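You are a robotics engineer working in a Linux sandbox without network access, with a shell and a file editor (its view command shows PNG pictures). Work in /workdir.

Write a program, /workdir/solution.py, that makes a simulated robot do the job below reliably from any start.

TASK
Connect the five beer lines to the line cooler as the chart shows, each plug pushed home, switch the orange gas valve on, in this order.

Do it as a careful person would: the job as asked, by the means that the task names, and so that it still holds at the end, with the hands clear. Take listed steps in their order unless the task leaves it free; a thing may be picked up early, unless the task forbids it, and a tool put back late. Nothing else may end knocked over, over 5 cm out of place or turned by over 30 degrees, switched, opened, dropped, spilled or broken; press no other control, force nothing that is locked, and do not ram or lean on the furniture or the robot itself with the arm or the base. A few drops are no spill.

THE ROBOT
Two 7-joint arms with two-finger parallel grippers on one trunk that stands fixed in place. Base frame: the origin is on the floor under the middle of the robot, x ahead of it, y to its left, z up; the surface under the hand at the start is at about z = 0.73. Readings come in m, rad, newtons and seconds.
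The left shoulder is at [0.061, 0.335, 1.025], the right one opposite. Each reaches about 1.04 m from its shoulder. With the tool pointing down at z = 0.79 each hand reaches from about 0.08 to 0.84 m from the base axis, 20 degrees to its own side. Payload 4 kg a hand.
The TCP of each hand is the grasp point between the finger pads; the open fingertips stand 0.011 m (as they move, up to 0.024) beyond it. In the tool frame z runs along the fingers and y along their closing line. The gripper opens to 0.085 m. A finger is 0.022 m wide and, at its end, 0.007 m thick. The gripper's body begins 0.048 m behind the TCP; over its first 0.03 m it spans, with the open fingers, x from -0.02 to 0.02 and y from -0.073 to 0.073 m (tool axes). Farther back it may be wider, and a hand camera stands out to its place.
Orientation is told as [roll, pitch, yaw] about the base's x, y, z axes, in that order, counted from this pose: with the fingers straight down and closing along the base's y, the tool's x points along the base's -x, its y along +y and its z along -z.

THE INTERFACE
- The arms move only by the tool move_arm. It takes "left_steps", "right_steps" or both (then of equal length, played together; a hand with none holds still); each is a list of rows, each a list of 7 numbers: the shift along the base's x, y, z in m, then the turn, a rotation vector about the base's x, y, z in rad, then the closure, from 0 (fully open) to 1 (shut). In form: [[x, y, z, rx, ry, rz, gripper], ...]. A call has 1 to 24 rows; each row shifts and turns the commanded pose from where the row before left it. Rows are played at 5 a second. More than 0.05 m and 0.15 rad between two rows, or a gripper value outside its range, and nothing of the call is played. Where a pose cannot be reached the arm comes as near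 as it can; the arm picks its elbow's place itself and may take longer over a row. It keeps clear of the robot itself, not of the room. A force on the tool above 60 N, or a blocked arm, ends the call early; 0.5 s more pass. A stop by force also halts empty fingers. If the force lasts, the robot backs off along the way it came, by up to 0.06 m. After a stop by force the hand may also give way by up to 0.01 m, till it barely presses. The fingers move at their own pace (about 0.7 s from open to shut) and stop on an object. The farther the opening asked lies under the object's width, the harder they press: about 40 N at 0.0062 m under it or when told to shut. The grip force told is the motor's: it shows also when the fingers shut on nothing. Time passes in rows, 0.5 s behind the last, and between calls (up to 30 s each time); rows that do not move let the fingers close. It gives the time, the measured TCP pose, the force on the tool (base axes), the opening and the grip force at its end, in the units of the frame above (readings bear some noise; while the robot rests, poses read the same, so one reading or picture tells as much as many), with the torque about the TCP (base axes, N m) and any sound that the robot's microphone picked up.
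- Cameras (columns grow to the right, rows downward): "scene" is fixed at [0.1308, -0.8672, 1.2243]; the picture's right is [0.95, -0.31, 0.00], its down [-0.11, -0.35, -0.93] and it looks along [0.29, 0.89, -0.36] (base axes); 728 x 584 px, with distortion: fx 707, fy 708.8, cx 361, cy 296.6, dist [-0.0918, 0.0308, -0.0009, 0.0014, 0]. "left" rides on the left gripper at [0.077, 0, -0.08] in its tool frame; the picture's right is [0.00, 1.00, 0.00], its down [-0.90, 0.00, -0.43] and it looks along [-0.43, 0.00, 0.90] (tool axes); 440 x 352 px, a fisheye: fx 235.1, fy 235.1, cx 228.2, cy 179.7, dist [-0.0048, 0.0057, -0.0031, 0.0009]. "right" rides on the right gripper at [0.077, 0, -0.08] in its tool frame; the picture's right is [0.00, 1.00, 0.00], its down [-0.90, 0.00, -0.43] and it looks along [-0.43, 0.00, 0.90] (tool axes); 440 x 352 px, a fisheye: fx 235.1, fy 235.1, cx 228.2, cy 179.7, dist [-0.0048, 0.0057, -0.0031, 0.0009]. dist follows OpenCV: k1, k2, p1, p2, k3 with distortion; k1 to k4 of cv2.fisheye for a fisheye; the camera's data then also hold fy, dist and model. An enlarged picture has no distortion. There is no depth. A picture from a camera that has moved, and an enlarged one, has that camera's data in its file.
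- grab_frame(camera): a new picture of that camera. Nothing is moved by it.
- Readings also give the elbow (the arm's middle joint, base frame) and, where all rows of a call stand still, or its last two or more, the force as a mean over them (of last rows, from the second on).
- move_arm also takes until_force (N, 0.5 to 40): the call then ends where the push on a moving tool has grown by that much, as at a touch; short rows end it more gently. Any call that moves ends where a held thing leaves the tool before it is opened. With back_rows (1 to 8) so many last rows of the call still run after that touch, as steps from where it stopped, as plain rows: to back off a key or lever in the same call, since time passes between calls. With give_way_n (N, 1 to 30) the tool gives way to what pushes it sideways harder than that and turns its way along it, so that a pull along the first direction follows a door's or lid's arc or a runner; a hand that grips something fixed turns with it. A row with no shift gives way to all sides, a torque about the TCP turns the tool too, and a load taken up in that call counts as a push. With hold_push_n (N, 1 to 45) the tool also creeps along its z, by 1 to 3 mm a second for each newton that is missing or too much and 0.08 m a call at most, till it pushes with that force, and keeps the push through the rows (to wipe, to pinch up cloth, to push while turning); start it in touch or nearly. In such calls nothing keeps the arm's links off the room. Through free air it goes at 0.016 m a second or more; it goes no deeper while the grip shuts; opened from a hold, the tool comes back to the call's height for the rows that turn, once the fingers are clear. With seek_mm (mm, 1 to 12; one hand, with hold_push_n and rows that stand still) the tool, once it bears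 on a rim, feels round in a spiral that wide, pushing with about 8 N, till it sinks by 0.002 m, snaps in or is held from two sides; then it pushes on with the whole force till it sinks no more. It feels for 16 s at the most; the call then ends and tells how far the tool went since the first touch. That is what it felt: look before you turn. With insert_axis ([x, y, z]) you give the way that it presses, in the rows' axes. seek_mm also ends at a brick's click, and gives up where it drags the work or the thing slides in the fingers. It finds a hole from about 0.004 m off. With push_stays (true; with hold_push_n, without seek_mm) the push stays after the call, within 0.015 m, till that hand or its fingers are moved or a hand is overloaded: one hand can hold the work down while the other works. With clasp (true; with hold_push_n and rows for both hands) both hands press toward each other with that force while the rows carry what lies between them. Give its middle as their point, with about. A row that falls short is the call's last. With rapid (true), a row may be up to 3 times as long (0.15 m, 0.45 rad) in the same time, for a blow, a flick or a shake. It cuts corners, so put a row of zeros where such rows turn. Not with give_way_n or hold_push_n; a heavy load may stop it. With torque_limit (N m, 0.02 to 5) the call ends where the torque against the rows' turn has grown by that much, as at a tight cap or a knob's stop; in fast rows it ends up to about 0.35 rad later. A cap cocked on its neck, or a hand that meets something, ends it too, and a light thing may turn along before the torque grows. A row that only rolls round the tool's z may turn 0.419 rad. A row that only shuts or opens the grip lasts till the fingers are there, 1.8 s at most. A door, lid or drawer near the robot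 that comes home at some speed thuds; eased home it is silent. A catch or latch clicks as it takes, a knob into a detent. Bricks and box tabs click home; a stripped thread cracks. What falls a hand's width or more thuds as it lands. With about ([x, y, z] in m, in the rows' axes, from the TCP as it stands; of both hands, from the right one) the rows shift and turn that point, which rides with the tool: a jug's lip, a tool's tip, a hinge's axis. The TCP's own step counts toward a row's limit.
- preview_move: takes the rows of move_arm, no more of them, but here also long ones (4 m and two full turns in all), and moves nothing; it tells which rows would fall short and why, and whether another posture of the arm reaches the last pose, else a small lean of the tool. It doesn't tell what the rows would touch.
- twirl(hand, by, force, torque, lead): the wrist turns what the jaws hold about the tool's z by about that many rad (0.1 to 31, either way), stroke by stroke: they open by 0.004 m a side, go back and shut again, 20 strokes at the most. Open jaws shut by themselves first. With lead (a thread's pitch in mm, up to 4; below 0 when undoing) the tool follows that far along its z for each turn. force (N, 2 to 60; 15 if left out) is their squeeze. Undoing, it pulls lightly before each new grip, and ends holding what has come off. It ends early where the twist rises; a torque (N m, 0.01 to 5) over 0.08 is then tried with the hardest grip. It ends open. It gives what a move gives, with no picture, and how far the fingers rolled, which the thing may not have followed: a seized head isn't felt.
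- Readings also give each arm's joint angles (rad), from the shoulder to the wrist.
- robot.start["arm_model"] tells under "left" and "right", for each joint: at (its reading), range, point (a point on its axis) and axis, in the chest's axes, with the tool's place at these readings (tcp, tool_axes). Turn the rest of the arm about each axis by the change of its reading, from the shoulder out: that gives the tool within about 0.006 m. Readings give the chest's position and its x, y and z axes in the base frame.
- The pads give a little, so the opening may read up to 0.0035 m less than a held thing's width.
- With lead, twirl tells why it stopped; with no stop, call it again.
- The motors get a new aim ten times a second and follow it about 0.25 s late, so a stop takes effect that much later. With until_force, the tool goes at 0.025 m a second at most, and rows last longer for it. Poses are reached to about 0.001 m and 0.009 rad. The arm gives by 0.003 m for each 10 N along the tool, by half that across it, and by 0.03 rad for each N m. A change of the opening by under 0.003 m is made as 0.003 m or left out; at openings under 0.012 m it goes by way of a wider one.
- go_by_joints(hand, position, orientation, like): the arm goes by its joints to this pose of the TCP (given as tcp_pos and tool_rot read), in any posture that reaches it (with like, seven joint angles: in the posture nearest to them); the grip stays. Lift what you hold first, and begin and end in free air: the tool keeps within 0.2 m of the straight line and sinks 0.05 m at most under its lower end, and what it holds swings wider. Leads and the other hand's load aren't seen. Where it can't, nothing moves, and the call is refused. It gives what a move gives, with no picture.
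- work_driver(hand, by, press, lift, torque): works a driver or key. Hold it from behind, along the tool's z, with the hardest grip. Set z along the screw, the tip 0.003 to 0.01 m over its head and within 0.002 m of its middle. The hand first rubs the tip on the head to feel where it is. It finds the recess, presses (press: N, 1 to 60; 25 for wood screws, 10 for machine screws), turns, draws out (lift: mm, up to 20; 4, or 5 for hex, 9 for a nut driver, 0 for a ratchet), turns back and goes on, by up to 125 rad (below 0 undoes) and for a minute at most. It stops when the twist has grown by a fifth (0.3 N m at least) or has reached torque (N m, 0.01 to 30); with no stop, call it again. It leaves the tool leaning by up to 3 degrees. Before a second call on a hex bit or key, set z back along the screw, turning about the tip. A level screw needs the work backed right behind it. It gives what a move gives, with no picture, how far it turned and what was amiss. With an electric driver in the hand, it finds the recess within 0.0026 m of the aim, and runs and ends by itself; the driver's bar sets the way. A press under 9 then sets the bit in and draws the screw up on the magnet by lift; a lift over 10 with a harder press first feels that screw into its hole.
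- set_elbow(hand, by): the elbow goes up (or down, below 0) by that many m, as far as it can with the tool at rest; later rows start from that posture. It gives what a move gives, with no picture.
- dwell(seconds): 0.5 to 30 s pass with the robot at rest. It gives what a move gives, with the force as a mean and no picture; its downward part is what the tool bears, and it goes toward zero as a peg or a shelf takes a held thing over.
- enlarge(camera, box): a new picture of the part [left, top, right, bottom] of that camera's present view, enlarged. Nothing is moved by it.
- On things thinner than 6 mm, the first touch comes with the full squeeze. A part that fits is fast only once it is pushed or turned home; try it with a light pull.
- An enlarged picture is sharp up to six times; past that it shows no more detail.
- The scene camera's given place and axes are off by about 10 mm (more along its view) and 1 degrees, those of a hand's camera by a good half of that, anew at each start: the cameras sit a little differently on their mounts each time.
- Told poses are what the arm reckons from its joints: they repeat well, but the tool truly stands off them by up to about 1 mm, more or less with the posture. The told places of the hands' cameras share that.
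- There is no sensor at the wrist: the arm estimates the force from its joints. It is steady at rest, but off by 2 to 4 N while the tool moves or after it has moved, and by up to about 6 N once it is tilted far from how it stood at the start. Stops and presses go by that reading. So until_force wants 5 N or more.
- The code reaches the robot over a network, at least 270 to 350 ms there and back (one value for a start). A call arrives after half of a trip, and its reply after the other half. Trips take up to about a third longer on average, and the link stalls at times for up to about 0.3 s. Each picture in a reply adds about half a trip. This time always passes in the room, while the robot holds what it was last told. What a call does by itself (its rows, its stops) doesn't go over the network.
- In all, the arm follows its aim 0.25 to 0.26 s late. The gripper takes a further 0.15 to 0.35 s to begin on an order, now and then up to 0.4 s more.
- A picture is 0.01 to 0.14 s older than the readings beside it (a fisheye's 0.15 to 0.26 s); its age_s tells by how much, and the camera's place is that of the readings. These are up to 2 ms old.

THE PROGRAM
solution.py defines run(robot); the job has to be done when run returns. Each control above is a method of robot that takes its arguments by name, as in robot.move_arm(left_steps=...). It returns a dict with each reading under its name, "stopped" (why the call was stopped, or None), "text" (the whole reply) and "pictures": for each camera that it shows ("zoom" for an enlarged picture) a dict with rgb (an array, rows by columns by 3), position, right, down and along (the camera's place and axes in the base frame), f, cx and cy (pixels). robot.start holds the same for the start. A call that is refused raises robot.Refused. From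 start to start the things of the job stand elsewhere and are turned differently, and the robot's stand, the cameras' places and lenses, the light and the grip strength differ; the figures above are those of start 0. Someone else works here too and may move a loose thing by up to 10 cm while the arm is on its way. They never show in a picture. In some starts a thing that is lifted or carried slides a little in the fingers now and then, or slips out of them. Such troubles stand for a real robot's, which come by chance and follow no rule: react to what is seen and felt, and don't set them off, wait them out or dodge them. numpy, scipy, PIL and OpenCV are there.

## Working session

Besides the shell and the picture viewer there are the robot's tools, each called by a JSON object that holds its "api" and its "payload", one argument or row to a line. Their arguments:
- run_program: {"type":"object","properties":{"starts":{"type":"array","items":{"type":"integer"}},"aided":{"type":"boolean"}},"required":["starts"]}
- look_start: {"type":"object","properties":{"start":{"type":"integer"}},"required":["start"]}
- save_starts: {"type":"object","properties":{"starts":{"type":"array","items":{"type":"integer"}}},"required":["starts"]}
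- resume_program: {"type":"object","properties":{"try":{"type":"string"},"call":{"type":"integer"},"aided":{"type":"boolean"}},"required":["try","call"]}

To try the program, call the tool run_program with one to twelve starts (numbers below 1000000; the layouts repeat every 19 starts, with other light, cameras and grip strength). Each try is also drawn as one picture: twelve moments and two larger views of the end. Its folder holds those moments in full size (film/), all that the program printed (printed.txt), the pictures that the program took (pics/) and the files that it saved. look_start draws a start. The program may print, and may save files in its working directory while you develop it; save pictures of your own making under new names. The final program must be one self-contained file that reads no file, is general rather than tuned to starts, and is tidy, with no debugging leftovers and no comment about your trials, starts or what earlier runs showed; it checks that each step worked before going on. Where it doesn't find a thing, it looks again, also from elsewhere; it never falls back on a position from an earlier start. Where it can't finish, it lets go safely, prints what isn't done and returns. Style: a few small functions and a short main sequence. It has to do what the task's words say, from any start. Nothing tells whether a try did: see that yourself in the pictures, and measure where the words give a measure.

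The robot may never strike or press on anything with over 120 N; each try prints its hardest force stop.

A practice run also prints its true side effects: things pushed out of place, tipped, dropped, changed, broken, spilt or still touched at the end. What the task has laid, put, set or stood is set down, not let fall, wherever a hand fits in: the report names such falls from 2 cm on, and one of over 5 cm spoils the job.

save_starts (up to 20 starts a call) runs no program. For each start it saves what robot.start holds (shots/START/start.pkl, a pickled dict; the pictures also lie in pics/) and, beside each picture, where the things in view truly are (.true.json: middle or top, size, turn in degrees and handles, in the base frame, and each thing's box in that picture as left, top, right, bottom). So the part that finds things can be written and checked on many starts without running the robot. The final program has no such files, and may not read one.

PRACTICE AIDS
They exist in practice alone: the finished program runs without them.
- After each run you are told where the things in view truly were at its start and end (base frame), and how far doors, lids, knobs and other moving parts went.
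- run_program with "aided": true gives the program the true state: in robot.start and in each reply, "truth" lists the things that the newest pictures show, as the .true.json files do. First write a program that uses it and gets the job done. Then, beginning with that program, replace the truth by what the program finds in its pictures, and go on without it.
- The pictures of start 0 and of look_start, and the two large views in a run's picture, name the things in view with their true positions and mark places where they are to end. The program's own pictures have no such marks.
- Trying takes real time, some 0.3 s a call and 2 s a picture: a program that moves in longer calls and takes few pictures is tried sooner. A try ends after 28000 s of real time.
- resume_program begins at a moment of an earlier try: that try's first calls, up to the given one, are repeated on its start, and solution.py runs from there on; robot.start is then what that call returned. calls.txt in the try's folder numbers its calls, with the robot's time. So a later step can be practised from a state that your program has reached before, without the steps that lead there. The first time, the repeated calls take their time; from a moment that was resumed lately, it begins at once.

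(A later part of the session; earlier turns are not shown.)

```bash
cd /workdir; for s in 6 13 18 14; do echo "#### $s"; python3 tools/digest.py 019_start$s | cut -c1-240 | grep -v NOTFOUND | head -48; done
```

```text
#### 6
=== SOCKET red 0.190
 v21/c44 0.281,-0.006 y113 ci w(0,0,0,0.024,0.0) h h push-23.3 True
=== SOCKET red -0.03
 v25/c66 0.445,0.117 y14 ci w(0.02,0,0,0.019,0.0) h h RIM [-12.2 -0.8 -0.2] push-23.7 True
=== SOCKET green 0.140
 v29/c89 0.414,-0.003 y95 CI-None HOLD [ 0.41 -0.06 0.73 ] [0. 0. 0.] gap4 PULL[-0.05 -0.06 0. ]
 v32/c101 0.347,-0.054 y92 ci w(0,0,0,0.024,0.033) h h push-17.7 True
=== SOCKET green -0.15
 v36/c123 0.445,0.004 y1 ci w(0.02,0,0,0.019,0.029) h h push-19.2 True
=== SOCKET purple -0.21
 v40/c145 0.402,0.376 y67 ci w(0,0,0,0.024,0.0) h h push-18.7 True
=== SOCKET purple 0.240
 ~
 v44/c169 0.291,0.263 y77 ci r-3.3 w(0.28,-0.036,-0.03,0.024,0.06) STOP(seize) h[2, 1, 0]ERR[0, 6, -5] hERR[3, 1, -4] push-24.7 False pur+1.8[0.661] pur-0.4[0.135]
=== SOCKET blue -0.09
 v50/c199 0.452,0.421 y93 ERR[-4, 0, 0] t90 CI-None HOLD [0.45 0.42 0.73 ] [0. 0. 0.] STOP(seize) SEIZE-F
 v53/c209 0.439,0.422 y82 HOLD [0.43 0.42 0.73 ] [0. 0. 0.] STOP(seize) SEIZE-F
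 v56/c219 0.456,0.421 y97 CI-None HOLD [0.46 0.38 0.73 ] [-2. -1. 0.] gap4 PULL[-0.08 -0.01 0. ]
 v59/c231 0.352,0.403 y130 ci w(0.09,-0.012,0,0.019,0.033) h h push-14.4 True
=== SOCKET blue 0.340
 v63/c253 0.320,0.397 y103 ci w(0,0,0,0.024,0.0) h h push-24.1 True
=== SOCKET yellow 0.020
 v67/c275 0.331,0.324 y93 ci w(0.17,-0.036,0,0.024,0.06) gap4 LAY PULL[-0.01 -0.05 0. ] ~
 v70/c291 0.343,0.326 y87 ci w(0.1,0.012,0,0.024,0.0) STOP(seize) SEIZE-F
 v72/c299 0.329,0.311 y115 HOLD [0.32 0.31 0.73 ] [0. 0. 0.] PULL[-0.02 -0.05 0. ] ~
 v75/c314 0.310,0.295 y101 HOLD [0.31 0.29 0.73 ] [0. 0. 0.] PULL[-0.01 -0.08 0. ] ~
 v78/c330 0.360,0.286 y100 ci r-5.3 w(0.16,0.036,0,0.024,0.0) h h push-18.4 True
=== SOCKET yellow 0.290
 ~
 v82/c354 0.393,0.264 y76 ci w(0.24,0.012,0.03,0.019,0.031) h h push-15.3 True blu+0.8 yel+0.6[0.128] pur-0.1[0.579] pur+3.9[0.137] pur-6.8 red+0.5[0.141] gre+0.2 yel+0.7[0.148] red+0.3[0.119] blu+0.1[0.123] gre+0.1[0.101] pur+0.2
=== AMISS purple 0.240
 pur+0.1[0.582] pur+3.9[0.136] pur-6.8 gap0 SEIZE-F pur-0.1[0.569] pur+3.9[0.136] pur-7.0 gap0 SEIZE-F pur+0.1[0.577] pur+3.9[0.137] pur-6.9 gap0 SEIZE-F pur-0.1[0.571] pur+4.0[0.14] pur-6.5 gap0 SEIZE-F pur+0.0[0.573] pur+3.7[0.151] pur-6.
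FAILED the purple line could not be connected
 ~
#### 13
=== SOCKET red 0.19
 v21/c44 0.337,0.004 y104 ci w(0,0,0,0.024,0.005) h h push-24.7 True
=== SOCKET red -0.04
 v25/c68 0.390,-0.025 y-20 ci w(0,0,0,0.024,0.0) h h push-17.3 True
=== SOCKET purple -0.22
 v29/c88 0.354,0.399 y92 ci w(0,0,0,0.024,0.0) h h push-14.4 True
=== SOCKET purple 0.24
 v33/c110 0.376,0.257 y81 ci w(0.23,-0.024,0.03,0.024,0.06) gap4 LAY PULL[ 0.01 -0.05 0. ]
 v36/c124 0.380,0.232 y96 ci w(0.17,0.036,0,0.024,0.0) h h push-22.1 True
=== SOCKET yellow 0.02
 v40/c146 0.288,0.296 y83 ci w(0.07,-0.012,0,0.024,0.039) h h push-23.2 True
=== SOCKET yellow 0.29
 v44/c171 0.471,0.229 y56 ERR[2, 0, -7] t70 ci z+8 r-19.0 w(0.43,-0.036,0.03,0.019,0.06) ~ HOLD [0.39 0.13 0.73] [-2. 2. 0.] STOP(seize) gap0 SEIZE-F
 v48/c186 0.471,0.224 y60 ERR[-1, 1, -4] t72 CI-None HOLD [0.42 0.15 0.73] [-3. 3. 0.] STOP(seize) gap0 SEIZE-F
 v52/c199 0.476,0.238 y65 HOLD [0.45 0.18 0.73] [-4. 3. 0.] STOP(seize) SEIZE-F
 v55/c209 0.494,0.221 y54 ERR[2, -1, -22] t71 CI-None HOLD [0.45 0.15 0.73] [-6. 5. 0.] gap0 SEIZE-F
 v58/c221 0.480,0.232 y55 ERR[0, 0, -6] t77 CI-None HOLD [0.28 0.07 0.73] [-0. 2. 0.] STOP(seize) gap4 PULL[ 0.03 -0.17 0. ]
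 v61/c233 0.395,0.129 y95 ci r-4.9 w(0.13,0.024,0,0.024,0.0) h h push-18.5 True
=== SOCKET blue -0.1
 v65/c255 0.526,0.431 y102 CI-None HOLD [0.52 0.43 0.73] [0. 0. 0.] PULL[-0.08 -0.01 0. ]
 v68/c267 0.438,0.414 y118 ci w(0.02,0,0,0.019,0.0) h h push-12.9 True
=== SOCKET blue 0.34
 v72/c288 0.400,0.310 y94 ci w(0,0,0,0.024,0.0) h h push-20.2 True
=== SOCKET green 0.14
 ~
 v76/c311 0.459,0.027 y101 CI-None
 v78/c315 0.459,0.027 y101 CI-None HOLD [0.45 0.02 0.73] [0. 0. 0.] PULL[-0.07 -0.10 0. ] STOP(pull)
 v81/c328 0.492,0.013 y87 CI-None
NOTE no hold 25
 v83/c332 0.491,0.013 y88 CI-None
NOTE no hold 25
 v85/c336 0.490,0.012 y90
NOTE no hold 25
 v87/c340 0.490,0.012 y89 CI-None HOLD [ 0.47 -0.10 0.73] [0. 0. 0.] STOP(seize) SEIZE-F
 v90/c350 0.490,0.013 y90 CI-None
NOTE no hold 25
 v92/c354 0.490,0.013 y90
NOTE no hold 25
 v94/c358 0.414,-0.018 y126 ci w(0.9,0,0.03,0.019,0.043) HOLD [ 0.44 -0.06 0.73] [2. 1. 0.]
 v98/c368 0.490,0.013 y90 CI-None
NOTE no hold 25
 v100/c372 0.413,-0.019 y125 ci w(1.15,0.012,0.03,0.019,0.031) STOP(seize) SEIZE-F
 v102/c380 0.490,0.012 y90 CI-None
NOTE no hold 25
 v104/c384 0.490,0.013 y90
NOTE no hold 25
 v106/c388 0.490,0.013 y90 CI-None
NOTE no hold 25
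#### 18
=== SOCKET red 0.090
 v21/c44 0.258,-0.174 y120 ci w(0,0,0,0.024,0.0) h h push-20.2 True
=== SOCKET red -0.13
 v25/c66 0.345,-0.084 y-5 ci w(0.07,-0.012,0,0.024,0.041) h h RIM [-12.6 -0.4 0.6] push-27. True
=== SOCKET green 0.040
 v29/c89 0.366,-0.120 y68 ci w(0.12,-0.024,0,0.019,0.049) h h push-15.8 True
=== SOCKET green -0.25
 v33/c111 0.433,-0.101 y-33 ci w(0.06,0,0,0.024,0.041) h hERR[-3, 1, 1] RIM [-13.5 -0.4 0.2] push-21.7 True
=== SOCKET purple -0.31
 v37/c135 0.344,0.303 y80 ci w(0.16,0.036,0,0.024,0.0) h[2, 1, -2]ERR[-1, 3, -1] h push-15.5 True
=== SOCKET purple 0.140
 v41/c158 0.278,0.151 y92 ci w(0.63,-0.036,-0.03,0.024,0.06) HOLD [0.28 0.09 0.73] [-2. -0. 0.] STOP(seize) gap4 PULL[ 0.13 -0.12 0. ] ~
 v45/c174 0.378,0.108 y87 ci r-4.2 w(0.07,0,0,0.019,0.007) STOP(seize) SEIZE-F
 v47/c182 0.380,0.107 y86 ci r-3.9 w(0.01,0,0,0.024,0.0) h h push-16.4 True
=== SOCKET blue -0.19
 v51/c202 0.420,0.113 y106 ERR[-4, 1, 0] t90 CI-None HOLD [ 0.44 -0.00 0.73] [-1. 0. 0.] STOP(seize) gap0 SEIZE-F
 v54/c213 0.406,0.117 y98 CI-None HOLD [0.40 0.11 0.73] [0. 0. 0.] PULL[-0.03 0.05 0. ] ~
 v57/c228 0.434,0.152 y110 CI-None HOLD [0.43 0.15 0.73] [1. 1. 0.] gap0 SEIZE-F ~
 v60/c242 0.383,0.157 y105 ci w(0,0,0,0.024,0.0) h h push-21.4 True
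=== SOCKET blue 0.240
 v64/c265 0.447,0.196 y75 CI-None HOLD [0.44 0.19 0.73] [0. 0. 0.] PULL[-0.07 -0.04 0. ] ~
 v67/c279 0.366,0.183 y102 ci w(0,0,0,0.024,0.0) h h[2, 1, -2]ERR[4, 0, -2] push-27.9 True
=== SOCKET yellow -0.07
 v71/c302 0.225,0.096 y122 ci w(0.15,-0.024,0,0.024,0.06) h[6, 1, 3]-None LAY PULL[ 0.05 -0.01 0. ] STOP(lay_down) ~
 v75/c319 0.270,0.093 y108 ci r-3.9 w(0.12,0.024,0,0.024,0.0) h LOST(carry)
 v78/c331 0.254,0.088 y120 ci w(0.09,0.012,0,0.024,0.0) h h push-15. True
=== SOCKET yellow 0.190
 v83/c355 0.188,0.084 y158 ci r4.2 w(0.01,0,0,0.024,0.029) h h push-17. True blu+0.3 yel+0.6[0.192] yel-0.2[0.184] yel+0.1[0.199, 2] yel+1.0 pur+0.4 red+0.5[0.131] gre+0.5 yel+1.1[0.168] red+0.3[0.109] blu+0.1[0.11] gre+0.1[0.102] pur+0.0[0
LEFT 1.5637833837630968
LAG 1.5892253324219885 [-0.64, -0.23, -0.08]
LAG -0.018646122057138115 [0.05, 0.21, -0.72]
LEFT -0.012007404517245135
SUCCESS
#### 14
=== SOCKET red 0.14
 v21/c44 0.307,0.003 y102 ci w(0,0,0,0.024,0.0) h h push-20.9 True
=== SOCKET red -0.09
 v25/c66 0.337,-0.090 y-63 ci w(0,0,0,0.024,0.0) h h RIM [-12.7 0.5 0.2] push-22.7 True
=== SOCKET green 0.09
 v29/c89 0.433,-0.105 y95 ci w(0,0,0,0.024,0.013) h h push-16.2 True
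=== SOCKET green -0.21
 v33/c110 0.477,-0.083 y-20 ci w(0.12,0,0.03,0.024,0.043) h h push-16.9 True
=== SOCKET purple -0.27
 v37/c133 0.407,0.345 y107 ci w(0,0,0,0.024,0.0) h h push-20.6 True
=== SOCKET purple 0.19
 v41/c156 0.366,0.203 y101 ci w(0.62,-0.036,-0.03,0.019,0.06) ~ HOLD [0.37 0.10 0.73] [0. 0. 0.] gap3 PULL[ 0.02 -0.12 0. ]
 v45/c172 0.396,0.102 y121 ci r-4.2 w(0.05,0,0,0.019,0.031) h h push-23.5 True
=== SOCKET blue -0.15
 v49/c195 0.524,0.363 y80 CI-None HOLD [0.52 0.36 0.73] [0. 0. 0.] PULL[-0.08 -0.01 0. ]
 v52/c207 0.435,0.348 y106 ci w(0,0,0,0.024,0.0) h h push-21.9 True
=== SOCKET blue 0.29
 v56/c230 0.373,0.262 y100 ci w(0.1,-0.012,0,0.019,0.037) h h push-22.4 True
=== SOCKET yellow -0.03
 ~
 v60/c255 0.358,0.411 y86 ci w(0,0,0,0.024,0.0) h h push-18.9 True
=== SOCKET yellow 0.24
 v64/c277 0.280,0.333 y92 ci w(0.02,0,0,0.024,0.031) STOP(seize) h h push-18.5 True blu+0.2 yel+0.9[0.172] yel+0.1[0.216] yel+0.4[0.204, 2] yel+1.1 pur+0.3 red+0.1[0.158] gre+0.3 yel+0.4[0.137] red-0.1[0.104] blu+0.3[0.107] gre+0.4[0.108] p
LEFT 1.5630228518207385
LAG 1.579994080154428 [-0.27, -0.17, -0.33]
LAG 0.01764997580479033 [-0.05, -0.27, -0.91]
LAG 0.006159343035488263 [-0.31, -0.58, -0.93]
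LEFT 0.002505689731620464
SUCCESS
```

```bash
cd /workdir; ls; ls src tools runs | head -150; wc -l src/*.py solution.py runs/018_start1/solution.py
```

```text
cal0.pkl
cam0.py
e1.py
e2.py
e3.py
e4.py
lib0.py
mont.py
pics
runs
shots
solution.py
src
src_v012
src_v014
src_v017
start0
t1.py
t2.py
t3.py
t4.py
t5.py
t6.py
t7.py
t8.py
t9.py
tools
v
runs:
002_start0
003_start0
004_start0
005_start0
006_start0
007_start2
007_start8
008_start0
009_start0
010_start0
010_start8
011_start0
011_start8
012_start0
012_start12
012_start15
012_start18
012_start3
012_start5
013_start15
014_start0
014_start11
014_start18
014_start3
014_start5
014_start7
015_start3
016_start0
017_start0
017_start11
017_start18
017_start2
017_start3
017_start7
018_start1
018_start10
018_start11
018_start4
018_start6
018_start7
018_start8
018_start9
019_start13
019_start14
019_start16
019_start17
019_start18
019_start6
019_start8
019_start9

src:
a_base.py
b_cell.py
build.sh
c_plugs.py
d_moves.py
dev.py
e_valve.py
m_main.py
m_resume.py
m_survey.py
m_test.py

tools:
brief.sh
detect.py
digest.py
ed.py
held.py
kin.py
lint.py
off.py
resume.py
show.py
t_loc.py
t_pull.py
t_trace.py
   374 src/a_base.py
   298 src/b_cell.py
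   149 src/c_plugs.py
   600 src/d_moves.py
    79 src/dev.py
   103 src/e_valve.py
    16 src/m_main.py
    26 src/m_resume.py
    14 src/m_survey.py
    29 src/m_test.py
  1619 solution.py
  1581 runs/018_start1/solution.py
  4888 total
```

```bash
cd /workdir; cat src/a_base.py src/b_cell.py
```

```text
"""Connects the five beer lines as the chart shows, then switches the gas on.

The hand cameras find the sockets (which also calibrates them), read the chart
and find each plug; a plug is measured again in the hand before it is pushed home.
Lengths are in m, angles in rad, forces in N, places in the base frame.
"""
import functools
import itertools
from collections import namedtuple

import cv2
import numpy as np
from scipy import ndimage, optimize
from scipy.spatial.transform import Rotation

UP = np.array([0.0, 0.0, 1.0])
HUES = {"yellow": 49, "red": 3, "blue": 221, "green": 129, "purple": 293}
COLOURS = list(HUES)

# The things of the job. A plug is measured from the middle of its coloured body.
COUNTER_Z, COUNTER_DEPTH, SOCKET_HEIGHT, HOLE_RADIUS = 0.73, 0.275, 0.040, 0.0042
COOLER_PITCH, RAIL_PITCH = 0.05, 0.06
PLUG_RADIUS, PLUG_FRONT, PLUG_TIP, PLUG_COLLAR = 0.0075, 0.015, 0.031, -0.021
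LINE_RADIUS, LINE_LENGTH = 0.0025, 0.6
BAR_LENGTH, BAR_PITCH = 0.117, 0.032
HANDLE_TOP, HANDLE_LENGTH, HANDLE_WIDTH, HANDLE_HEEL = 0.060, 0.068, 0.014, 0.011

# The robot, in tool axes.
FINGERS_DOWN = np.diag([-1.0, 1.0, -1.0])
CAMERA_AT = np.array([0.077, 0.0, -0.08])
CAMERA_LOOKS = np.array([-0.431, 0.0, 0.902])
FINGERTIP, WRIST, FULL_GAP = 0.0237, 0.31, 0.085
LEAST_YAW = -2.0
NEAREST_WRIST, FARTHEST_WRIST = 0.25, 0.71
ELBOW_OUT = (-0.45, 0.65, -1.35, 1.95, 0.75, 1.15, 1.9)
TRAVEL_Z = 0.96

# Handling: the place of the pads along a plug, openings around it, and where it is carried and staged.
GRIP_AT, WIDE_GAP, NARROW_GAP = -0.003, 0.024, 0.019
CARRY_HEIGHT, LANE, STAGE, HOME_WITHIN = 0.055, 0.085, 0.041, 0.0018

Pose = namedtuple("Pose", "at axes")
Plug = namedtuple("Plug", "at axis")
Box = namedtuple("Box", "at axes half")


class CannotFinish(Exception):
    """The job has to be left undone."""


# ---------------------------------------------------------------- geometry

def unit(v):
    return v / np.linalg.norm(v, axis=-1, keepdims=True)


def heading(yaw, rise=0.0):
    return np.array([np.cos(yaw) * np.cos(rise), np.sin(yaw) * np.cos(rise), np.sin(rise)])


def yaw_of(v):
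    return np.arctan2(v[1], v[0])


def level_axes(yaw):
    """Columns: ahead, left and up."""
    return np.column_stack([heading(yaw), heading(yaw + np.pi / 2), UP])


def attitude(yaw, roll=0.0, lean=0.0, flipped=False):
    """Tool axes for fingers that lean ahead toward yaw and are rolled about that heading.

    The camera is behind the fingers, or ahead of them when flipped.
    """
    axes = Rotation.from_euler("ZXY", [yaw, roll, -lean]).as_matrix() @ FINGERS_DOWN
    return axes * (-1, -1, 1) if flipped else axes


def angles_of(axes):
    """The inverse of attitude, with the yaw within the wrist's range."""
    yaw, roll, pitch = Rotation.from_matrix(axes @ FINGERS_DOWN).as_euler("ZXY")
    return np.array([(yaw - LEAST_YAW) % (2 * np.pi) + LEAST_YAW, roll, -pitch])


def shifted(pose, by):
    return Pose(pose.at + by, pose.axes)


def at_height(pose, z):
    return shifted(pose, (z - pose.at[2]) * UP)


def between(start, end, step=0.04, turn=0.12):
    """Poses in even steps after start, up to end."""
    first, last = angles_of(start.axes), angles_of(end.axes)
    count = int(max(np.linalg.norm(end.at - start.at) / step, np.linalg.norm(last - first) / turn)) + 1
    return [Pose(start.at + k * (end.at - start.at), attitude(*(first + k * (last - first))))
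            for k in np.arange(1, count + 1) / count]


def grid(middle, across, down, width, height, pixel):
    """The points of a flat picture of that size."""
    u = np.arange(-round(width / pixel / 2), round(width / pixel / 2) + 1) * pixel
    v = np.arange(-round(height / pixel / 2), round(height / pixel / 2) + 1) * pixel
    return middle + u[None, :, None] * across + v[:, None, None] * down


def clearance(points, boxes):
    """Each point's distance to the nearest box; below zero inside one."""
    least = np.full(points.shape[:-1], 1.0)
    for box in boxes:
        out = np.abs((points - box.at) @ box.axes) - box.half
        least = np.minimum(least, np.linalg.norm(np.maximum(out, 0), axis=-1) + np.minimum(out.max(-1), 0))
    return least


def hand_outline(gap):
    """Points on the edges of the gripper and its cameras, in tool axes."""
    half = gap / 2
    finger = [(0.011, half + 0.007, FINGERTIP), (0.011, half + 0.012, 0.012), (0.011, half + 0.0135, -0.008),
              (0.0135, half + 0.031, -0.019), (0.0135, 0.067, -0.064), (0.0135, 0.067, -0.075)]
    knuckle = [(0.0195, half + 0.016, -0.011), (0.0195, 0.02, -0.08), (0.03, 0.03, -0.098),
               (0.034, 0.034, -0.3)]
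    lamp = [(-0.06, 0.02, -0.083), (-0.06, 0.02, -0.12)]
    camera = [(0.06, 0.02, -0.068), (0.098, 0.02, -0.078), (0.098, 0.02, -0.11), (0.085, 0.046, -0.135)]
    points = []
    for edge, sides in ((finger, (1, -1)), (knuckle, (1, -1)), (lamp, (1,)), (camera, (1,))):
        line = np.vstack([np.linspace(a, b, int(np.linalg.norm(np.subtract(a, b)) / 0.012) + 2)
                          for a, b in zip(edge, edge[1:])])
        points += [line * (x, y, 1) for x in sides for y in (1, -1)]
    return np.vstack(points)


# ---------------------------------------------------------------- pictures

class View:
    """A picture of a hand camera; mount is that camera's shift and turn off its told place.

    In a close-up, where gloss and shadow make a plug pale, fainter colours count.
    """

    def __init__(self, picture, tool_axes, mount, close_up=False):
        self.picture, self.tool_axes, self.faintest = picture, tool_axes, 0.07 if close_up else 0.14
        self.rgb = white_balanced(picture["rgb"])
        self.focal = np.array([picture["f"], picture.get("fy", picture["f"])])
        self.middle = np.array([picture["cx"], picture["cy"]])
        self.remount(mount)

    def remount(self, mount):
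        turn = Rotation.from_rotvec(self.tool_axes @ mount[3:]).as_matrix()
        self.origin = self.picture["position"] + self.tool_axes @ mount[:3]
        self.axes = turn @ np.column_stack([self.picture[k] for k in ("right", "down", "along")])

    def radius(self, angle):
        """How far out in the picture a ray at that angle to the lens's axis lies."""
        if self.picture.get("model") != "fisheye":
            return np.tan(np.minimum(angle, 1.5))
        return angle * np.polyval([*self.picture["dist"][::-1], 1], np.minimum(angle, 1.5) ** 2)

    def project(self, points):
        seen = (points - self.origin) @ self.axes
        out = np.hypot(seen[..., 0], seen[..., 1]) + 1e-12
        return seen[..., :2] * (self.radius(np.arctan2(out, seen[..., 2])) / out)[..., None] * self.focal + self.middle

    def rays(self, pixels):
        flat = (np.asarray(pixels) - self.middle) / self.focal
        out = np.linalg.norm(flat, axis=-1, keepdims=True) + 1e-12
        table = np.linspace(0, 1.45, 2000)
        angle = np.interp(out, self.radius(table), table)
        return np.concatenate([flat / out * np.sin(angle), np.cos(angle)], -1) @ self.axes.T

    def on_plane(self, pixels, point, normal):
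        rays = self.rays(pixels)
        return self.origin + rays * (((point - self.origin) @ normal) / (rays @ normal))[..., None]

    def warp(self, image, points):
        """What image, laid over this picture, shows at a grid of points."""
        pixels = self.project(points).astype(np.float32)
        return cv2.remap(image, pixels[..., 0], pixels[..., 1], cv2.INTER_LINEAR)

    def plan(self, image, height):
        """The image as a map of the level plane at that height, and the map's points."""
        points = grid(np.r_[self.origin[:2], height], *np.eye(3)[:2], 0.72, 0.72, 0.001)
        return self.warp(image, points), points

    def grey(self):
        return self.rgb.mean(-1)

    def tint(self, hue, spread):
        """For each pixel, from 0 to 1, how surely it has that hue; a blurred edge is cut at about half."""
        red, green, blue = np.moveaxis(cv2.GaussianBlur(self.rgb, (0, 0), 0.5), -1, 0)
        a, b = red - (green + blue) / 2, (green - blue) * 0.866
        off = np.abs((np.degrees(np.arctan2(b, a)) - hue + 180) % 360 - 180)
        chroma = np.hypot(a, b) * np.clip((spread + 4 - off) / 8, 0, 1)
        strength = chroma / (np.maximum(np.maximum(red, green), blue) + 15)
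        share = chroma / (cv2.dilate(chroma, np.ones((7, 7))) + 1)
        return np.clip(np.minimum(0.875 * (strength / self.faintest - 1), (share - 0.25) / 0.35), 0, 1).astype(np.float32)

    def tints(self):
        return {name: self.tint(hue, 16 if name in ("yellow", "red") else 26) for name, hue in HUES.items()}

    def others(self, colour):
        """For each pixel, how surely it shows a line of another colour."""
        return np.max([tint for name, tint in self.tints.items() if name != colour], 0)


def white_balanced(rgb):
    """The picture without the colour cast that its greyish parts show."""
    pixels = rgb.reshape(-1, 3)[::7].astype(np.float32)
    most, least = pixels.max(1), pixels.min(1)
    greyish = pixels[(least > 0.65 * most) & (least > 25) & (most < 250)]
    cast = np.median(greyish / greyish.mean(1, keepdims=True), 0) if len(greyish) > 100 else np.ones(3)
    return (rgb / cast).astype(np.float32)


def blobs(mask, least):
    """The pixels (column, row) of each patch of the mask with at least that area."""
    labels, _ = ndimage.label(mask)
    found = []
    for number, (rows, columns) in enumerate(ndimage.find_objects(labels), 1):
        pixels = np.argwhere(labels[rows, columns] == number)[:, ::-1] + (columns.start, rows.start)
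        if len(pixels) >= least:
            found.append(pixels)
    return found


def bar_of(points):
    """The two ends and the width of the bar that flat points fill."""
    middle = points.mean(0)
    spread, directions = np.linalg.eigh(np.cov(points.T))
    width, length = np.sqrt(12 * np.maximum(spread, 0))
    return middle + np.outer([-0.5, 0.5], directions[:, 1] * length), width


def matches(plan, unseen, points, stencil, least):
    """Yields the place, yaw and score of each spot of a plan (1 px a mm) that fits the stencil, best first.

    The stencil lists strips: from and to along the thing, the distances to either side (mm), and a weight.
    What is unseen near the thing counts mostly for it and never against it.
    """
    places, weights = [], []
    for first, last, asides, weight in stencil:
        strip = list(itertools.product(range(first, last + 1, 2), {*asides, *(-v for v in asides)}))
        places += strip
        weights += [weight / len(strip)] * len(strip)
    filled = np.minimum(plan + 0.8 * np.minimum(unseen, cv2.dilate(plan, np.ones((11, 11)))), 1)
    layers, layer = np.stack([plan, filled]), np.greater(weights, 0).astype(int)
    thick = (cv2.blur(filled, (9, 9)) > 0.7) & (cv2.blur(plan, (41, 41)) < 0.75)
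    seeds = np.argwhere(thick[50:-50, 50:-50]) + 50
    yaws = np.linspace(-np.pi, np.pi, 120, endpoint=False)
    offsets = [np.round(places @ level_axes(yaw)[1::-1, :2].T).astype(int) for yaw in yaws]
    scores = np.array([layers[layer, seeds[:, :1] + at[:, 0], seeds[:, 1:] + at[:, 1]] @ weights for at in offsets])
    while scores.size and scores.max() > least:
        turn, seed = np.unravel_index(scores.argmax(), scores.shape)
        at = points[tuple(seeds[seed])]
        yield at, yaws[turn], scores.max()
        scores[:, (np.abs((points[tuple(seeds.T)] - at) @ level_axes(yaws[turn])) < (0.025, 0.0095, 1)).all(1)] = 0


# ---------------------------------------------------------------- the hands

class Hand:
    """One arm with its gripper and camera."""

    def __init__(self, robot, name):
        self.robot, self.name, self.reply = robot, name, robot.start
        self.shoulder = np.add(robot.start["chest position"], robot.start["arm_model"][name]["point"][1])
        self.aim, self.opening, self.mount = self.pose, FULL_GAP, np.zeros(6)

    @property
    def pose(self):
        turn = Rotation.from_euler("xyz", self.reply[self.name + "_tool_rot"]).as_matrix()
        return Pose(np.array(self.reply[self.name + "_tcp_pos"]), turn @ FINGERS_DOWN)

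    @property
    def force(self):
        return np.array(self.reply[self.name + "_wrist_force"])

    @property
    def gap(self):
        return self.reply[self.name + "_finger_gap"]

    @property
    def contorted(self):
        """Whether the arm has left the posture with the elbow up and out, from which it reaches everything."""
        joints = self.reply[self.name + "_joint angles"]
        return joints[1] < 0.1 or joints[2] > -0.3 or joints[5] < 0.3 or np.abs(joints).max() > 3.0

    def eased(self, pose):
        """The pose, tilted as little as brings the wrist within the arm's range."""
        way = self.shoulder - pose.at
        span, back = np.linalg.norm(way), -pose.axes[:, 2]
        limits = (span ** 2 + WRIST ** 2 - np.square([NEAREST_WRIST, FARTHEST_WRIST])) / (2 * span * WRIST)
        angle = np.arccos(back @ way / span)
        tilt = np.clip(angle, *np.arccos(np.clip(limits, -1, 1))) - angle
        return Pose(pose.at, Rotation.from_rotvec(unit(np.cross(way, back)) * tilt).as_matrix() @ pose.axes)

    def reaches(self, *poses):
        return all(NEAREST_WRIST <= np.linalg.norm(pose.at - WRIST * pose.axes[:, 2] - self.shoulder) <= FARTHEST_WRIST
                   for pose in poses)

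    def turns_to(self, pose):
        """Whether the last joint has the range for that yaw; it has more to the right where the arm points there."""
        return np.clip(yaw_of(pose.at - self.shoulder) - 0.75, -1.45, -0.8) < angles_of(pose.axes)[0] < 3.8

    def play(self, poses, **options):
        """Steps the aim through the poses. False if the robot stopped on the way."""
        rows = []
        for pose in poses:
            step = np.r_[pose.at - self.aim.at, Rotation.from_matrix(pose.axes @ self.aim.axes.T).as_rotvec()]
            count = int(max(np.linalg.norm(step[:3]) / 0.048, np.linalg.norm(step[3:]) / 0.145)) + 1
            rows += [[float(v) for v in (*step / count, 1 - self.opening / FULL_GAP)]] * count
            self.aim = pose
        for first in range(0, len(rows), 24):
            self.reply = self.robot.move_arm(**{self.name + "_steps": rows[first:first + 24]}, **options)
            if self.reply["stopped"] or "out of reach" in self.reply["text"]:
                self.aim = self.pose
                return False
        return True

    def move(self, *goals, guard=None, step=0.04, settle=False):
        """Goes by way of the goals; with guard, until the force has grown by that much. True on arrival.

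        With settle it comes to rest in free air, and later steps count from where it then truly is.
        """
        poses = []
        for start, end in zip((self.aim,) + goals, goals):
            poses += [self.eased(pose) for pose in between(start, end, step)]
        done = self.play(poses + poses[-1:] * (2 * settle), **({"until_force": guard} if guard else {}))
< truncated lines 331-362 >
... for v in (*(pixel - half), *(pixel + half))]
        picture = self.robot.enlarge(camera=self.name, box=box)["pictures"]["zoom"]
        return View(picture, pose.axes, self.mount, close_up=size < 0.1)


def facing(target, axes, distance):
    """The pose with those axes in which the hand camera looks at the target from that distance."""
    return Pose(target - axes @ (CAMERA_AT + distance * CAMERA_LOOKS), axes)


def overhead(target, axes, height):
    """The pose with those axes in which the hand camera is that high over the target."""
    return Pose(target + height * UP - axes @ CAMERA_AT, axes)


# ---------------------------------------------------------------- the sockets

class Row:
    """Five sockets side by side in an upright face, counted from the left."""

    def __init__(self, middle, yaw, pitch):
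        self.middle, self.yaw, self.pitch = middle, yaw, pitch
        self.sightings = []

    @property
    def inward(self):
        return heading(self.yaw)

    @property
    def left(self):
        return heading(self.yaw + np.pi / 2)

    @property
    def holes(self):
        return self.middle + np.outer(2 - np.arange(5), self.left * self.pitch)

    def box(self, middle, half):
        """A box placed in the row's own axes: inward, left and up."""
        return Box(self.middle + level_axes(self.yaw) @ middle, level_axes(self.yaw), np.array(half))

    def signs(self, view, image, width):
        """What stands over each socket, seen from straight ahead."""
        return [view.warp(image, grid(hole + 0.0205 * UP, -self.left, -UP, width, 0.026, 0.0005))
                for hole in self.holes]


def dark_spots(view, size):
    """The pixels at the middles of dark, oval spots of about that size on a light ground."""
    grey = view.grey()
    ground = cv2.morphologyEx(grey, cv2.MORPH_CLOSE, np.ones((int(size) * 2 + 3,) * 2, np.uint8))
    dark = 1 - grey / np.maximum(ground, 1)
    spots = []
    for pixels in blobs((dark > 0.4) & (ground > 35), max(4, 0.12 * size ** 2)):
        spread = np.linalg.eigvalsh(np.cov(pixels.T, bias=True)) + 1 / 12
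        filled = (len(pixels) + 1.5) / (4 * np.pi * np.sqrt(spread.prod()))
        if filled > 0.92 and spread[1] < 6 * spread[0] and 4 * np.sqrt(spread[1]) < 1.9 * size:
            spots.append(np.average(pixels, 0, dark[pixels[:, 1], pixels[:, 0]] - 0.35))
    return np.reshape(spots, (-1, 2))


def spot_row(view, pitch):
    """The row of sockets with that pitch, or None unless the view shows all five of its holes."""
    spots = dark_spots(view, 2 * HOLE_RADIUS * view.focal[0] / 0.29)
    spots = spots[view.rays(spots)[:, 2] < -0.2]
    points = view.on_plane(spots, (COUNTER_Z + SOCKET_HEIGHT) * UP, UP)
    best, least = None, 0.005
    for a, b in itertools.combinations(points, 2):
        scale = 4 * pitch / np.linalg.norm(a - b)
        if abs(scale - 1) < 0.085 and abs(a[1] - b[1]) > abs(a[0] - b[0]):
            misses = [np.linalg.norm(points - (a + k * (b - a)), axis=1).min() for k in (0.25, 0.5, 0.75)]
            cost = max(misses) + 0.02 * abs(scale - 1)
            if cost < least:
                yaw = yaw_of(np.cross((a - b) * np.sign(a[1] - b[1]), UP))
                best, least = Row((a + b) / 2, yaw, pitch), cost
    return best


def sight_holes(view, row):
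    """The numbers and the pixels of the row's holes that the view shows."""
    spots = dark_spots(view, 2 * HOLE_RADIUS * view.focal[0] / np.linalg.norm(row.middle - view.origin))
    offsets = view.on_plane(spots, row.middle, row.inward)[:, None] - row.holes
    best, most = (np.zeros(0, int), np.zeros((0, 2))), 2.0
    for offset in offsets[np.linalg.norm(offsets, axis=-1) < 0.024]:
        spot, number = np.nonzero(np.linalg.norm(offsets - offset, axis=-1) < 0.009)
        votes = len(set(number)) - np.linalg.norm(offset) / 0.015
        if len(number) >= 3 and votes + 1 > most:
            best, most = (number, spots[spot]), votes + 1
    return best


def adjust(rows, hands):
    """Fits the rows' places and the cameras' mounts to all sightings of the holes."""
    def misses(values):
        for hand, mount in zip(hands, values[:12].reshape(2, 6)):
            hand.mount = mount.copy()
        found = [values[:12] / np.tile([0.02] * 3 + [0.03] * 3, 2)]
        for row, place, guess in zip(rows, values[12:].reshape(-1, 4), start[12:].reshape(-1, 4)):
            row.middle, row.yaw = place[:3].copy(), place[3]
            found.append((place - guess) / (0.1, 0.1, 0.02, 0.2))
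            for hand, view, numbers, pixels in row.sightings:
                view.remount(hand.mount)
                found.append((view.project(row.holes[numbers]) - pixels).ravel())
        return np.concatenate(found)

    start = np.concatenate([hand.mount for hand in hands] + [[*row.middle, row.yaw] for row in rows])
    misses(optimize.least_squares(misses, start, loss="soft_l1", f_scale=0.7, x_scale=0.01).x)


class Cell:
    """What is known of the workplace: the hands, the two rows of sockets and what stands in the way."""

    def __init__(self, robot):
        self.left, self.right = self.hands = Hand(robot, "left"), Hand(robot, "right")
        self.cooler = self.rail = self.valve = None
        self.fixtures, self.filled, self.last_seen, self.misses = [], set(), {}, []

    @property
    def counter(self):
        return (self.cooler.middle[2] + self.rail.middle[2]) / 2 - SOCKET_HEIGHT

    @property
    def units(self):
        """The cooler, the rail and the fobs on it."""
        return [self.cooler.box((0.07, 0, 0), (0.07, 0.134, 0.06)), self.rail.box((0.03, 0, 0), (0.03, 0.154, 0.031)),
                self.rail.box((0.03, 0, 0), (0.022, 0.142, 0.148))]

    @property
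    def obstacles(self):
        plugs = [s.row.box((-0.018, (2 - s.number) * s.row.pitch, 0), (0.018, 0.008, 0.008)) for s in self.filled]
        return self.units + plugs + self.fixtures

    def room(self, poses, gap=0.025):
        """The least distance between a hand in these poses and the obstacles."""
        outline = hand_outline(gap)
        return clearance(np.array([pose.at + outline @ pose.axes.T for pose in poses]), self.obstacles).min()

    def travel(self, hand, goal):
        """Moves the empty hand to the goal, as high as it takes to clear everything. True on arrival."""
        for z in (self.counter + 0.075, self.counter + 0.14, TRAVEL_Z):
            way = [hand.aim, *(at_height(pose, max(z, pose.at[2])) for pose in (hand.aim, goal)), goal]
            crossing = [hand.eased(pose) for pose in between(way[1], way[2], 0.02)]
            if self.room(crossing, hand.opening) > min(0.015, self.room(way[1:3], hand.opening) - 0.001):
                break
        return hand.move(*way[1:], settle=True)


def find_row(hand, pitch, side):
    """Looks along the counter, from that side on, for the row with that pitch."""
    for y, yaw, x in ((0.18, 0, 0.35), (0.28, 0, 0.38), (0.08, 0, 0.38), (0.2, -0.15, 0.43), (0.36, 0, 0.33), (0, 0, 0.33)):
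        hand.move(Pose(np.array([x, side * y, TRAVEL_Z]), attitude(side * yaw, lean=0.42)), settle=True)
        ahead = hand.pose.at + hand.pose.axes @ (CAMERA_AT + CAMERA_LOOKS)
        row = spot_row(hand.look(ahead, 2.0), pitch) or spot_row(hand.look(), pitch)
        if row:
            return row
    raise CannotFinish("the sockets were not found")


def survey_row(cell, hand, row, wanted=4):
    """Sights the row's holes from several sides, which also calibrates the hand's camera."""
    angles = ((0, 0, 0.3), (0, 0.45, 0.4), (0.5, 0, 0.45), (0, 0, 0.75), (-0.5, 0, 0.45), (0, -0.45, 0.4),
              (0.3, 0.3, 0.6), (-0.3, -0.3, 0.6), (0.3, 0, 0.2), (-0.3, 0, 0.2))
    for yaw, roll, lean in angles:
        pose = facing(row.middle + 0.012 * UP, attitude(row.yaw + yaw, roll, lean), 0.23)
        if wanted and hand.reaches(pose) and cell.room([pose], FULL_GAP) > 0.02 and cell.travel(hand, pose):
            view = hand.look()
            numbers, pixels = sight_holes(view, row)
            if len(numbers):
                row.sightings.append((hand, view, numbers, pixels))
                adjust([cell.cooler, cell.rail], cell.hands)
                wanted -= 1
    if wanted > 1:
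        raise CannotFinish("the sockets could not be measured")


def ready(hand):
    """A pose high over the counter, between the shoulder and the middle."""
    return Pose(hand.shoulder + (0.32, -0.16 * np.sign(hand.shoulder[1]), 0.0), attitude(0))


def park(cell):
    """Takes the right hand out of the left one's way."""
    cell.travel(cell.right, Pose(cell.right.shoulder + (0.25, -0.3, 0.0), attitude(0)))


def unwind(cell):
    """Brings the left arm back to its usual posture, if it has left that."""
    hand = cell.left
    if hand.contorted:
        hand.move(at_height(hand.aim, max(hand.aim.at[2], TRAVEL_Z + 0.04)))
        hand.rearrange(ready(hand))


def survey(cell):
    left, right = cell.hands
    left.rearrange(ready(left))
    right.rearrange(ready(right))
    cell.cooler, cell.rail = find_row(left, COOLER_PITCH, 1), find_row(right, RAIL_PITCH, -1)
    survey_row(cell, right, cell.rail)
    cell.valve = find_valve(cell)
    cell.fixtures.append(Box(cell.valve.pivot + 0.023 * heading(cell.valve.yaw) - 0.03 * UP, level_axes(cell.valve.yaw),
                             np.array([0.036, 0.012, 0.031])))
    park(cell)
    survey_row(cell, left, cell.rail)
    survey_row(cell, left, cell.cooler)


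# ---------------------------------------------------------------- the chart

class Socket(namedtuple("Socket", "row number colour")):
    @property
    def hole(self):
        return self.row.holes[self.number]

    def plug(self, short=0.0):
        """A plug in line with this socket and that far short of home."""
        return Plug(self.hole - (PLUG_FRONT + short) * self.row.inward, self.row.inward)


def chart_point(along, row):
    """Flat chart coordinates: along the bars from their middle, and down from the top bar."""
    return np.stack(np.broadcast_arrays(along, np.multiply(row, BAR_PITCH)), -1).astype(np.float32)


def through(homography, points):
    return cv2.perspectiveTransform(points.reshape(1, -1, 2), homography).reshape(points.shape)


def spot_chart(view):
    """The homography from the chart to the picture and the bars' colours from the top, or None."""
    tints = np.dstack([view.tints[name] for name in COLOURS])
    bars = []
    for layer in np.moveaxis(tints, -1, 0):
        for pixels in blobs(layer > 0.5, 50):
            ends, width = bar_of(pixels)
            length = np.linalg.norm(ends[1] - ends[0])
            if 5 * width < length < 25 * width and len(pixels) > 0.8 * length * width:
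                rays = view.rays(ends)
                bars.append(ends if np.cross(rays[0], rays[1])[2] < 0 else ends[::-1])

    def shares(rows):
        u, v = np.round(through(homography, chart_point(np.linspace(-0.45, 0.45, 15) * BAR_LENGTH, rows[:, None]))).T
        return tints[v.clip(0, len(tints) - 1).astype(int), u.clip(0, tints.shape[1] - 1).astype(int)].mean(0)

    best, most = None, 3.3
    for upper, lower in itertools.permutations(bars, 2):
        if view.rays(upper)[:, 2].sum() < view.rays(lower)[:, 2].sum():
            continue
        for first, second in itertools.combinations(range(5), 2):
            corners = chart_point(np.array([-0.5, 0.5, -0.5, 0.5]) * BAR_LENGTH, [first, first, second, second])
            homography = cv2.getPerspectiveTransform(corners, np.vstack([upper, lower]).astype(np.float32))
            on_bars = shares(np.arange(5.0))
            rows, colours = optimize.linear_sum_assignment(-on_bars)
            score = on_bars[rows, colours].sum() - shares(np.arange(4) + 0.5).sum() + 0.1 * (second - first)
            if score > most and on_bars[rows, colours].min() > 0.4:
                best, most = (homography, [COLOURS[k] for k in colours]), score
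    return best


def chart_box(view, homography):
    """The chart as an obstacle, placed by the size of its bars in the view."""
    flat = chart_point(np.array([-0.5, 0.5, -0.5, 0.5]) * BAR_LENGTH, [0, 0, 4, 4])
    rays = view.rays(through(homography, flat)) @ view.axes
    _, turn, shift = cv2.solvePnP(np.c_[flat, np.zeros(4)], rays[:, :2] / rays[:, 2:], np.eye(3), None,
                                  flags=cv2.SOLVEPNP_IPPE)
    axes = view.axes @ cv2.Rodrigues(turn)[0]
    middle = view.origin + view.axes @ shift.ravel() + axes @ (-0.013, 0.045, 0.04)
    return Box(middle, axes, np.array([0.148, 0.125, 0.046]))


def match_numerals(cell, view, homography):
    """For each bar, the cooler port under the numeral that stands beside the bar; None if unclear."""
    signs = np.median([cell.cooler.signs(seen, seen.grey(), 0.02) for _, seen, _, _ in cell.cooler.sightings], 0)
    likeness = np.zeros((5, 5))
    for bar in range(5):
        for pixel in (0.00058, 0.00063, 0.00068):
            flat = grid(chart_point(0.705 * BAR_LENGTH, bar), np.array([1, 0]), np.array([0, 1]), 0.04, 0.046, pixel)
            pixels = through(homography, flat.astype(np.float32))
            patch = cv2.remap(view.grey(), pixels[..., 0], pixels[..., 1], cv2.INTER_LINEAR)
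            scores = [cv2.matchTemplate(patch, sign.astype(np.float32), cv2.TM_CCOEFF_NORMED).max() for sign in signs]
            likeness[bar] = np.maximum(likeness[bar], scores)
    ranked = sorted((likeness[range(5), ports].sum(), ports) for ports in itertools.permutations(range(5)))
    return ranked[-1][1] if ranked[-1][0] > max(3.0, ranked[-2][0] + 0.15) else None


def outlet_numbers(rail):
    """For each colour, the fob outlet under the label of that colour."""
    shares = np.mean([[np.mean(rail.signs(view, view.tints[name], 0.05), (1, 2)) for name in COLOURS]
                      for _, view, _, _ in rail.sightings], 0)
    colours, numbers = optimize.linear_sum_assignment(-shares)
    if shares[colours, numbers].min() < 0.1:
        raise CannotFinish("the labels of the fob outlets could not be read")
    return dict(zip(COLOURS, numbers))


def read_chart(cell):
    """For each colour, its two sockets: the cooler port and the fob outlet."""
    hand, row, outlets = cell.left, cell.cooler, outlet_numbers(cell.rail)
    for side, yaw, back in ((0.2, 0.35, 0.13), (0.3, 0.1, 0.1), (0.1, 0.7, 0.1), (0, 0, 0.15), (-0.4, 0, 0.15)):
        pose = at_height(Pose(row.middle + side * row.left - back * row.inward, attitude(row.yaw + yaw, lean=0.6)), 1.0)
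        cell.travel(hand, pose)
        view = hand.look()
        chart = spot_chart(view)
        if chart:
            view = hand.look(chart_box(view, chart[0]).at, 0.36)
            chart = spot_chart(view)
        ports = chart and match_numerals(cell, view, chart[0])
        if ports:
            cell.fixtures.append(chart_box(view, chart[0]))
            return {colour: (Socket(row, port, colour), Socket(cell.rail, outlets[colour], colour))
                    for colour, port in zip(chart[1], ports)}
    raise CannotFinish("the chart could not be read")
```

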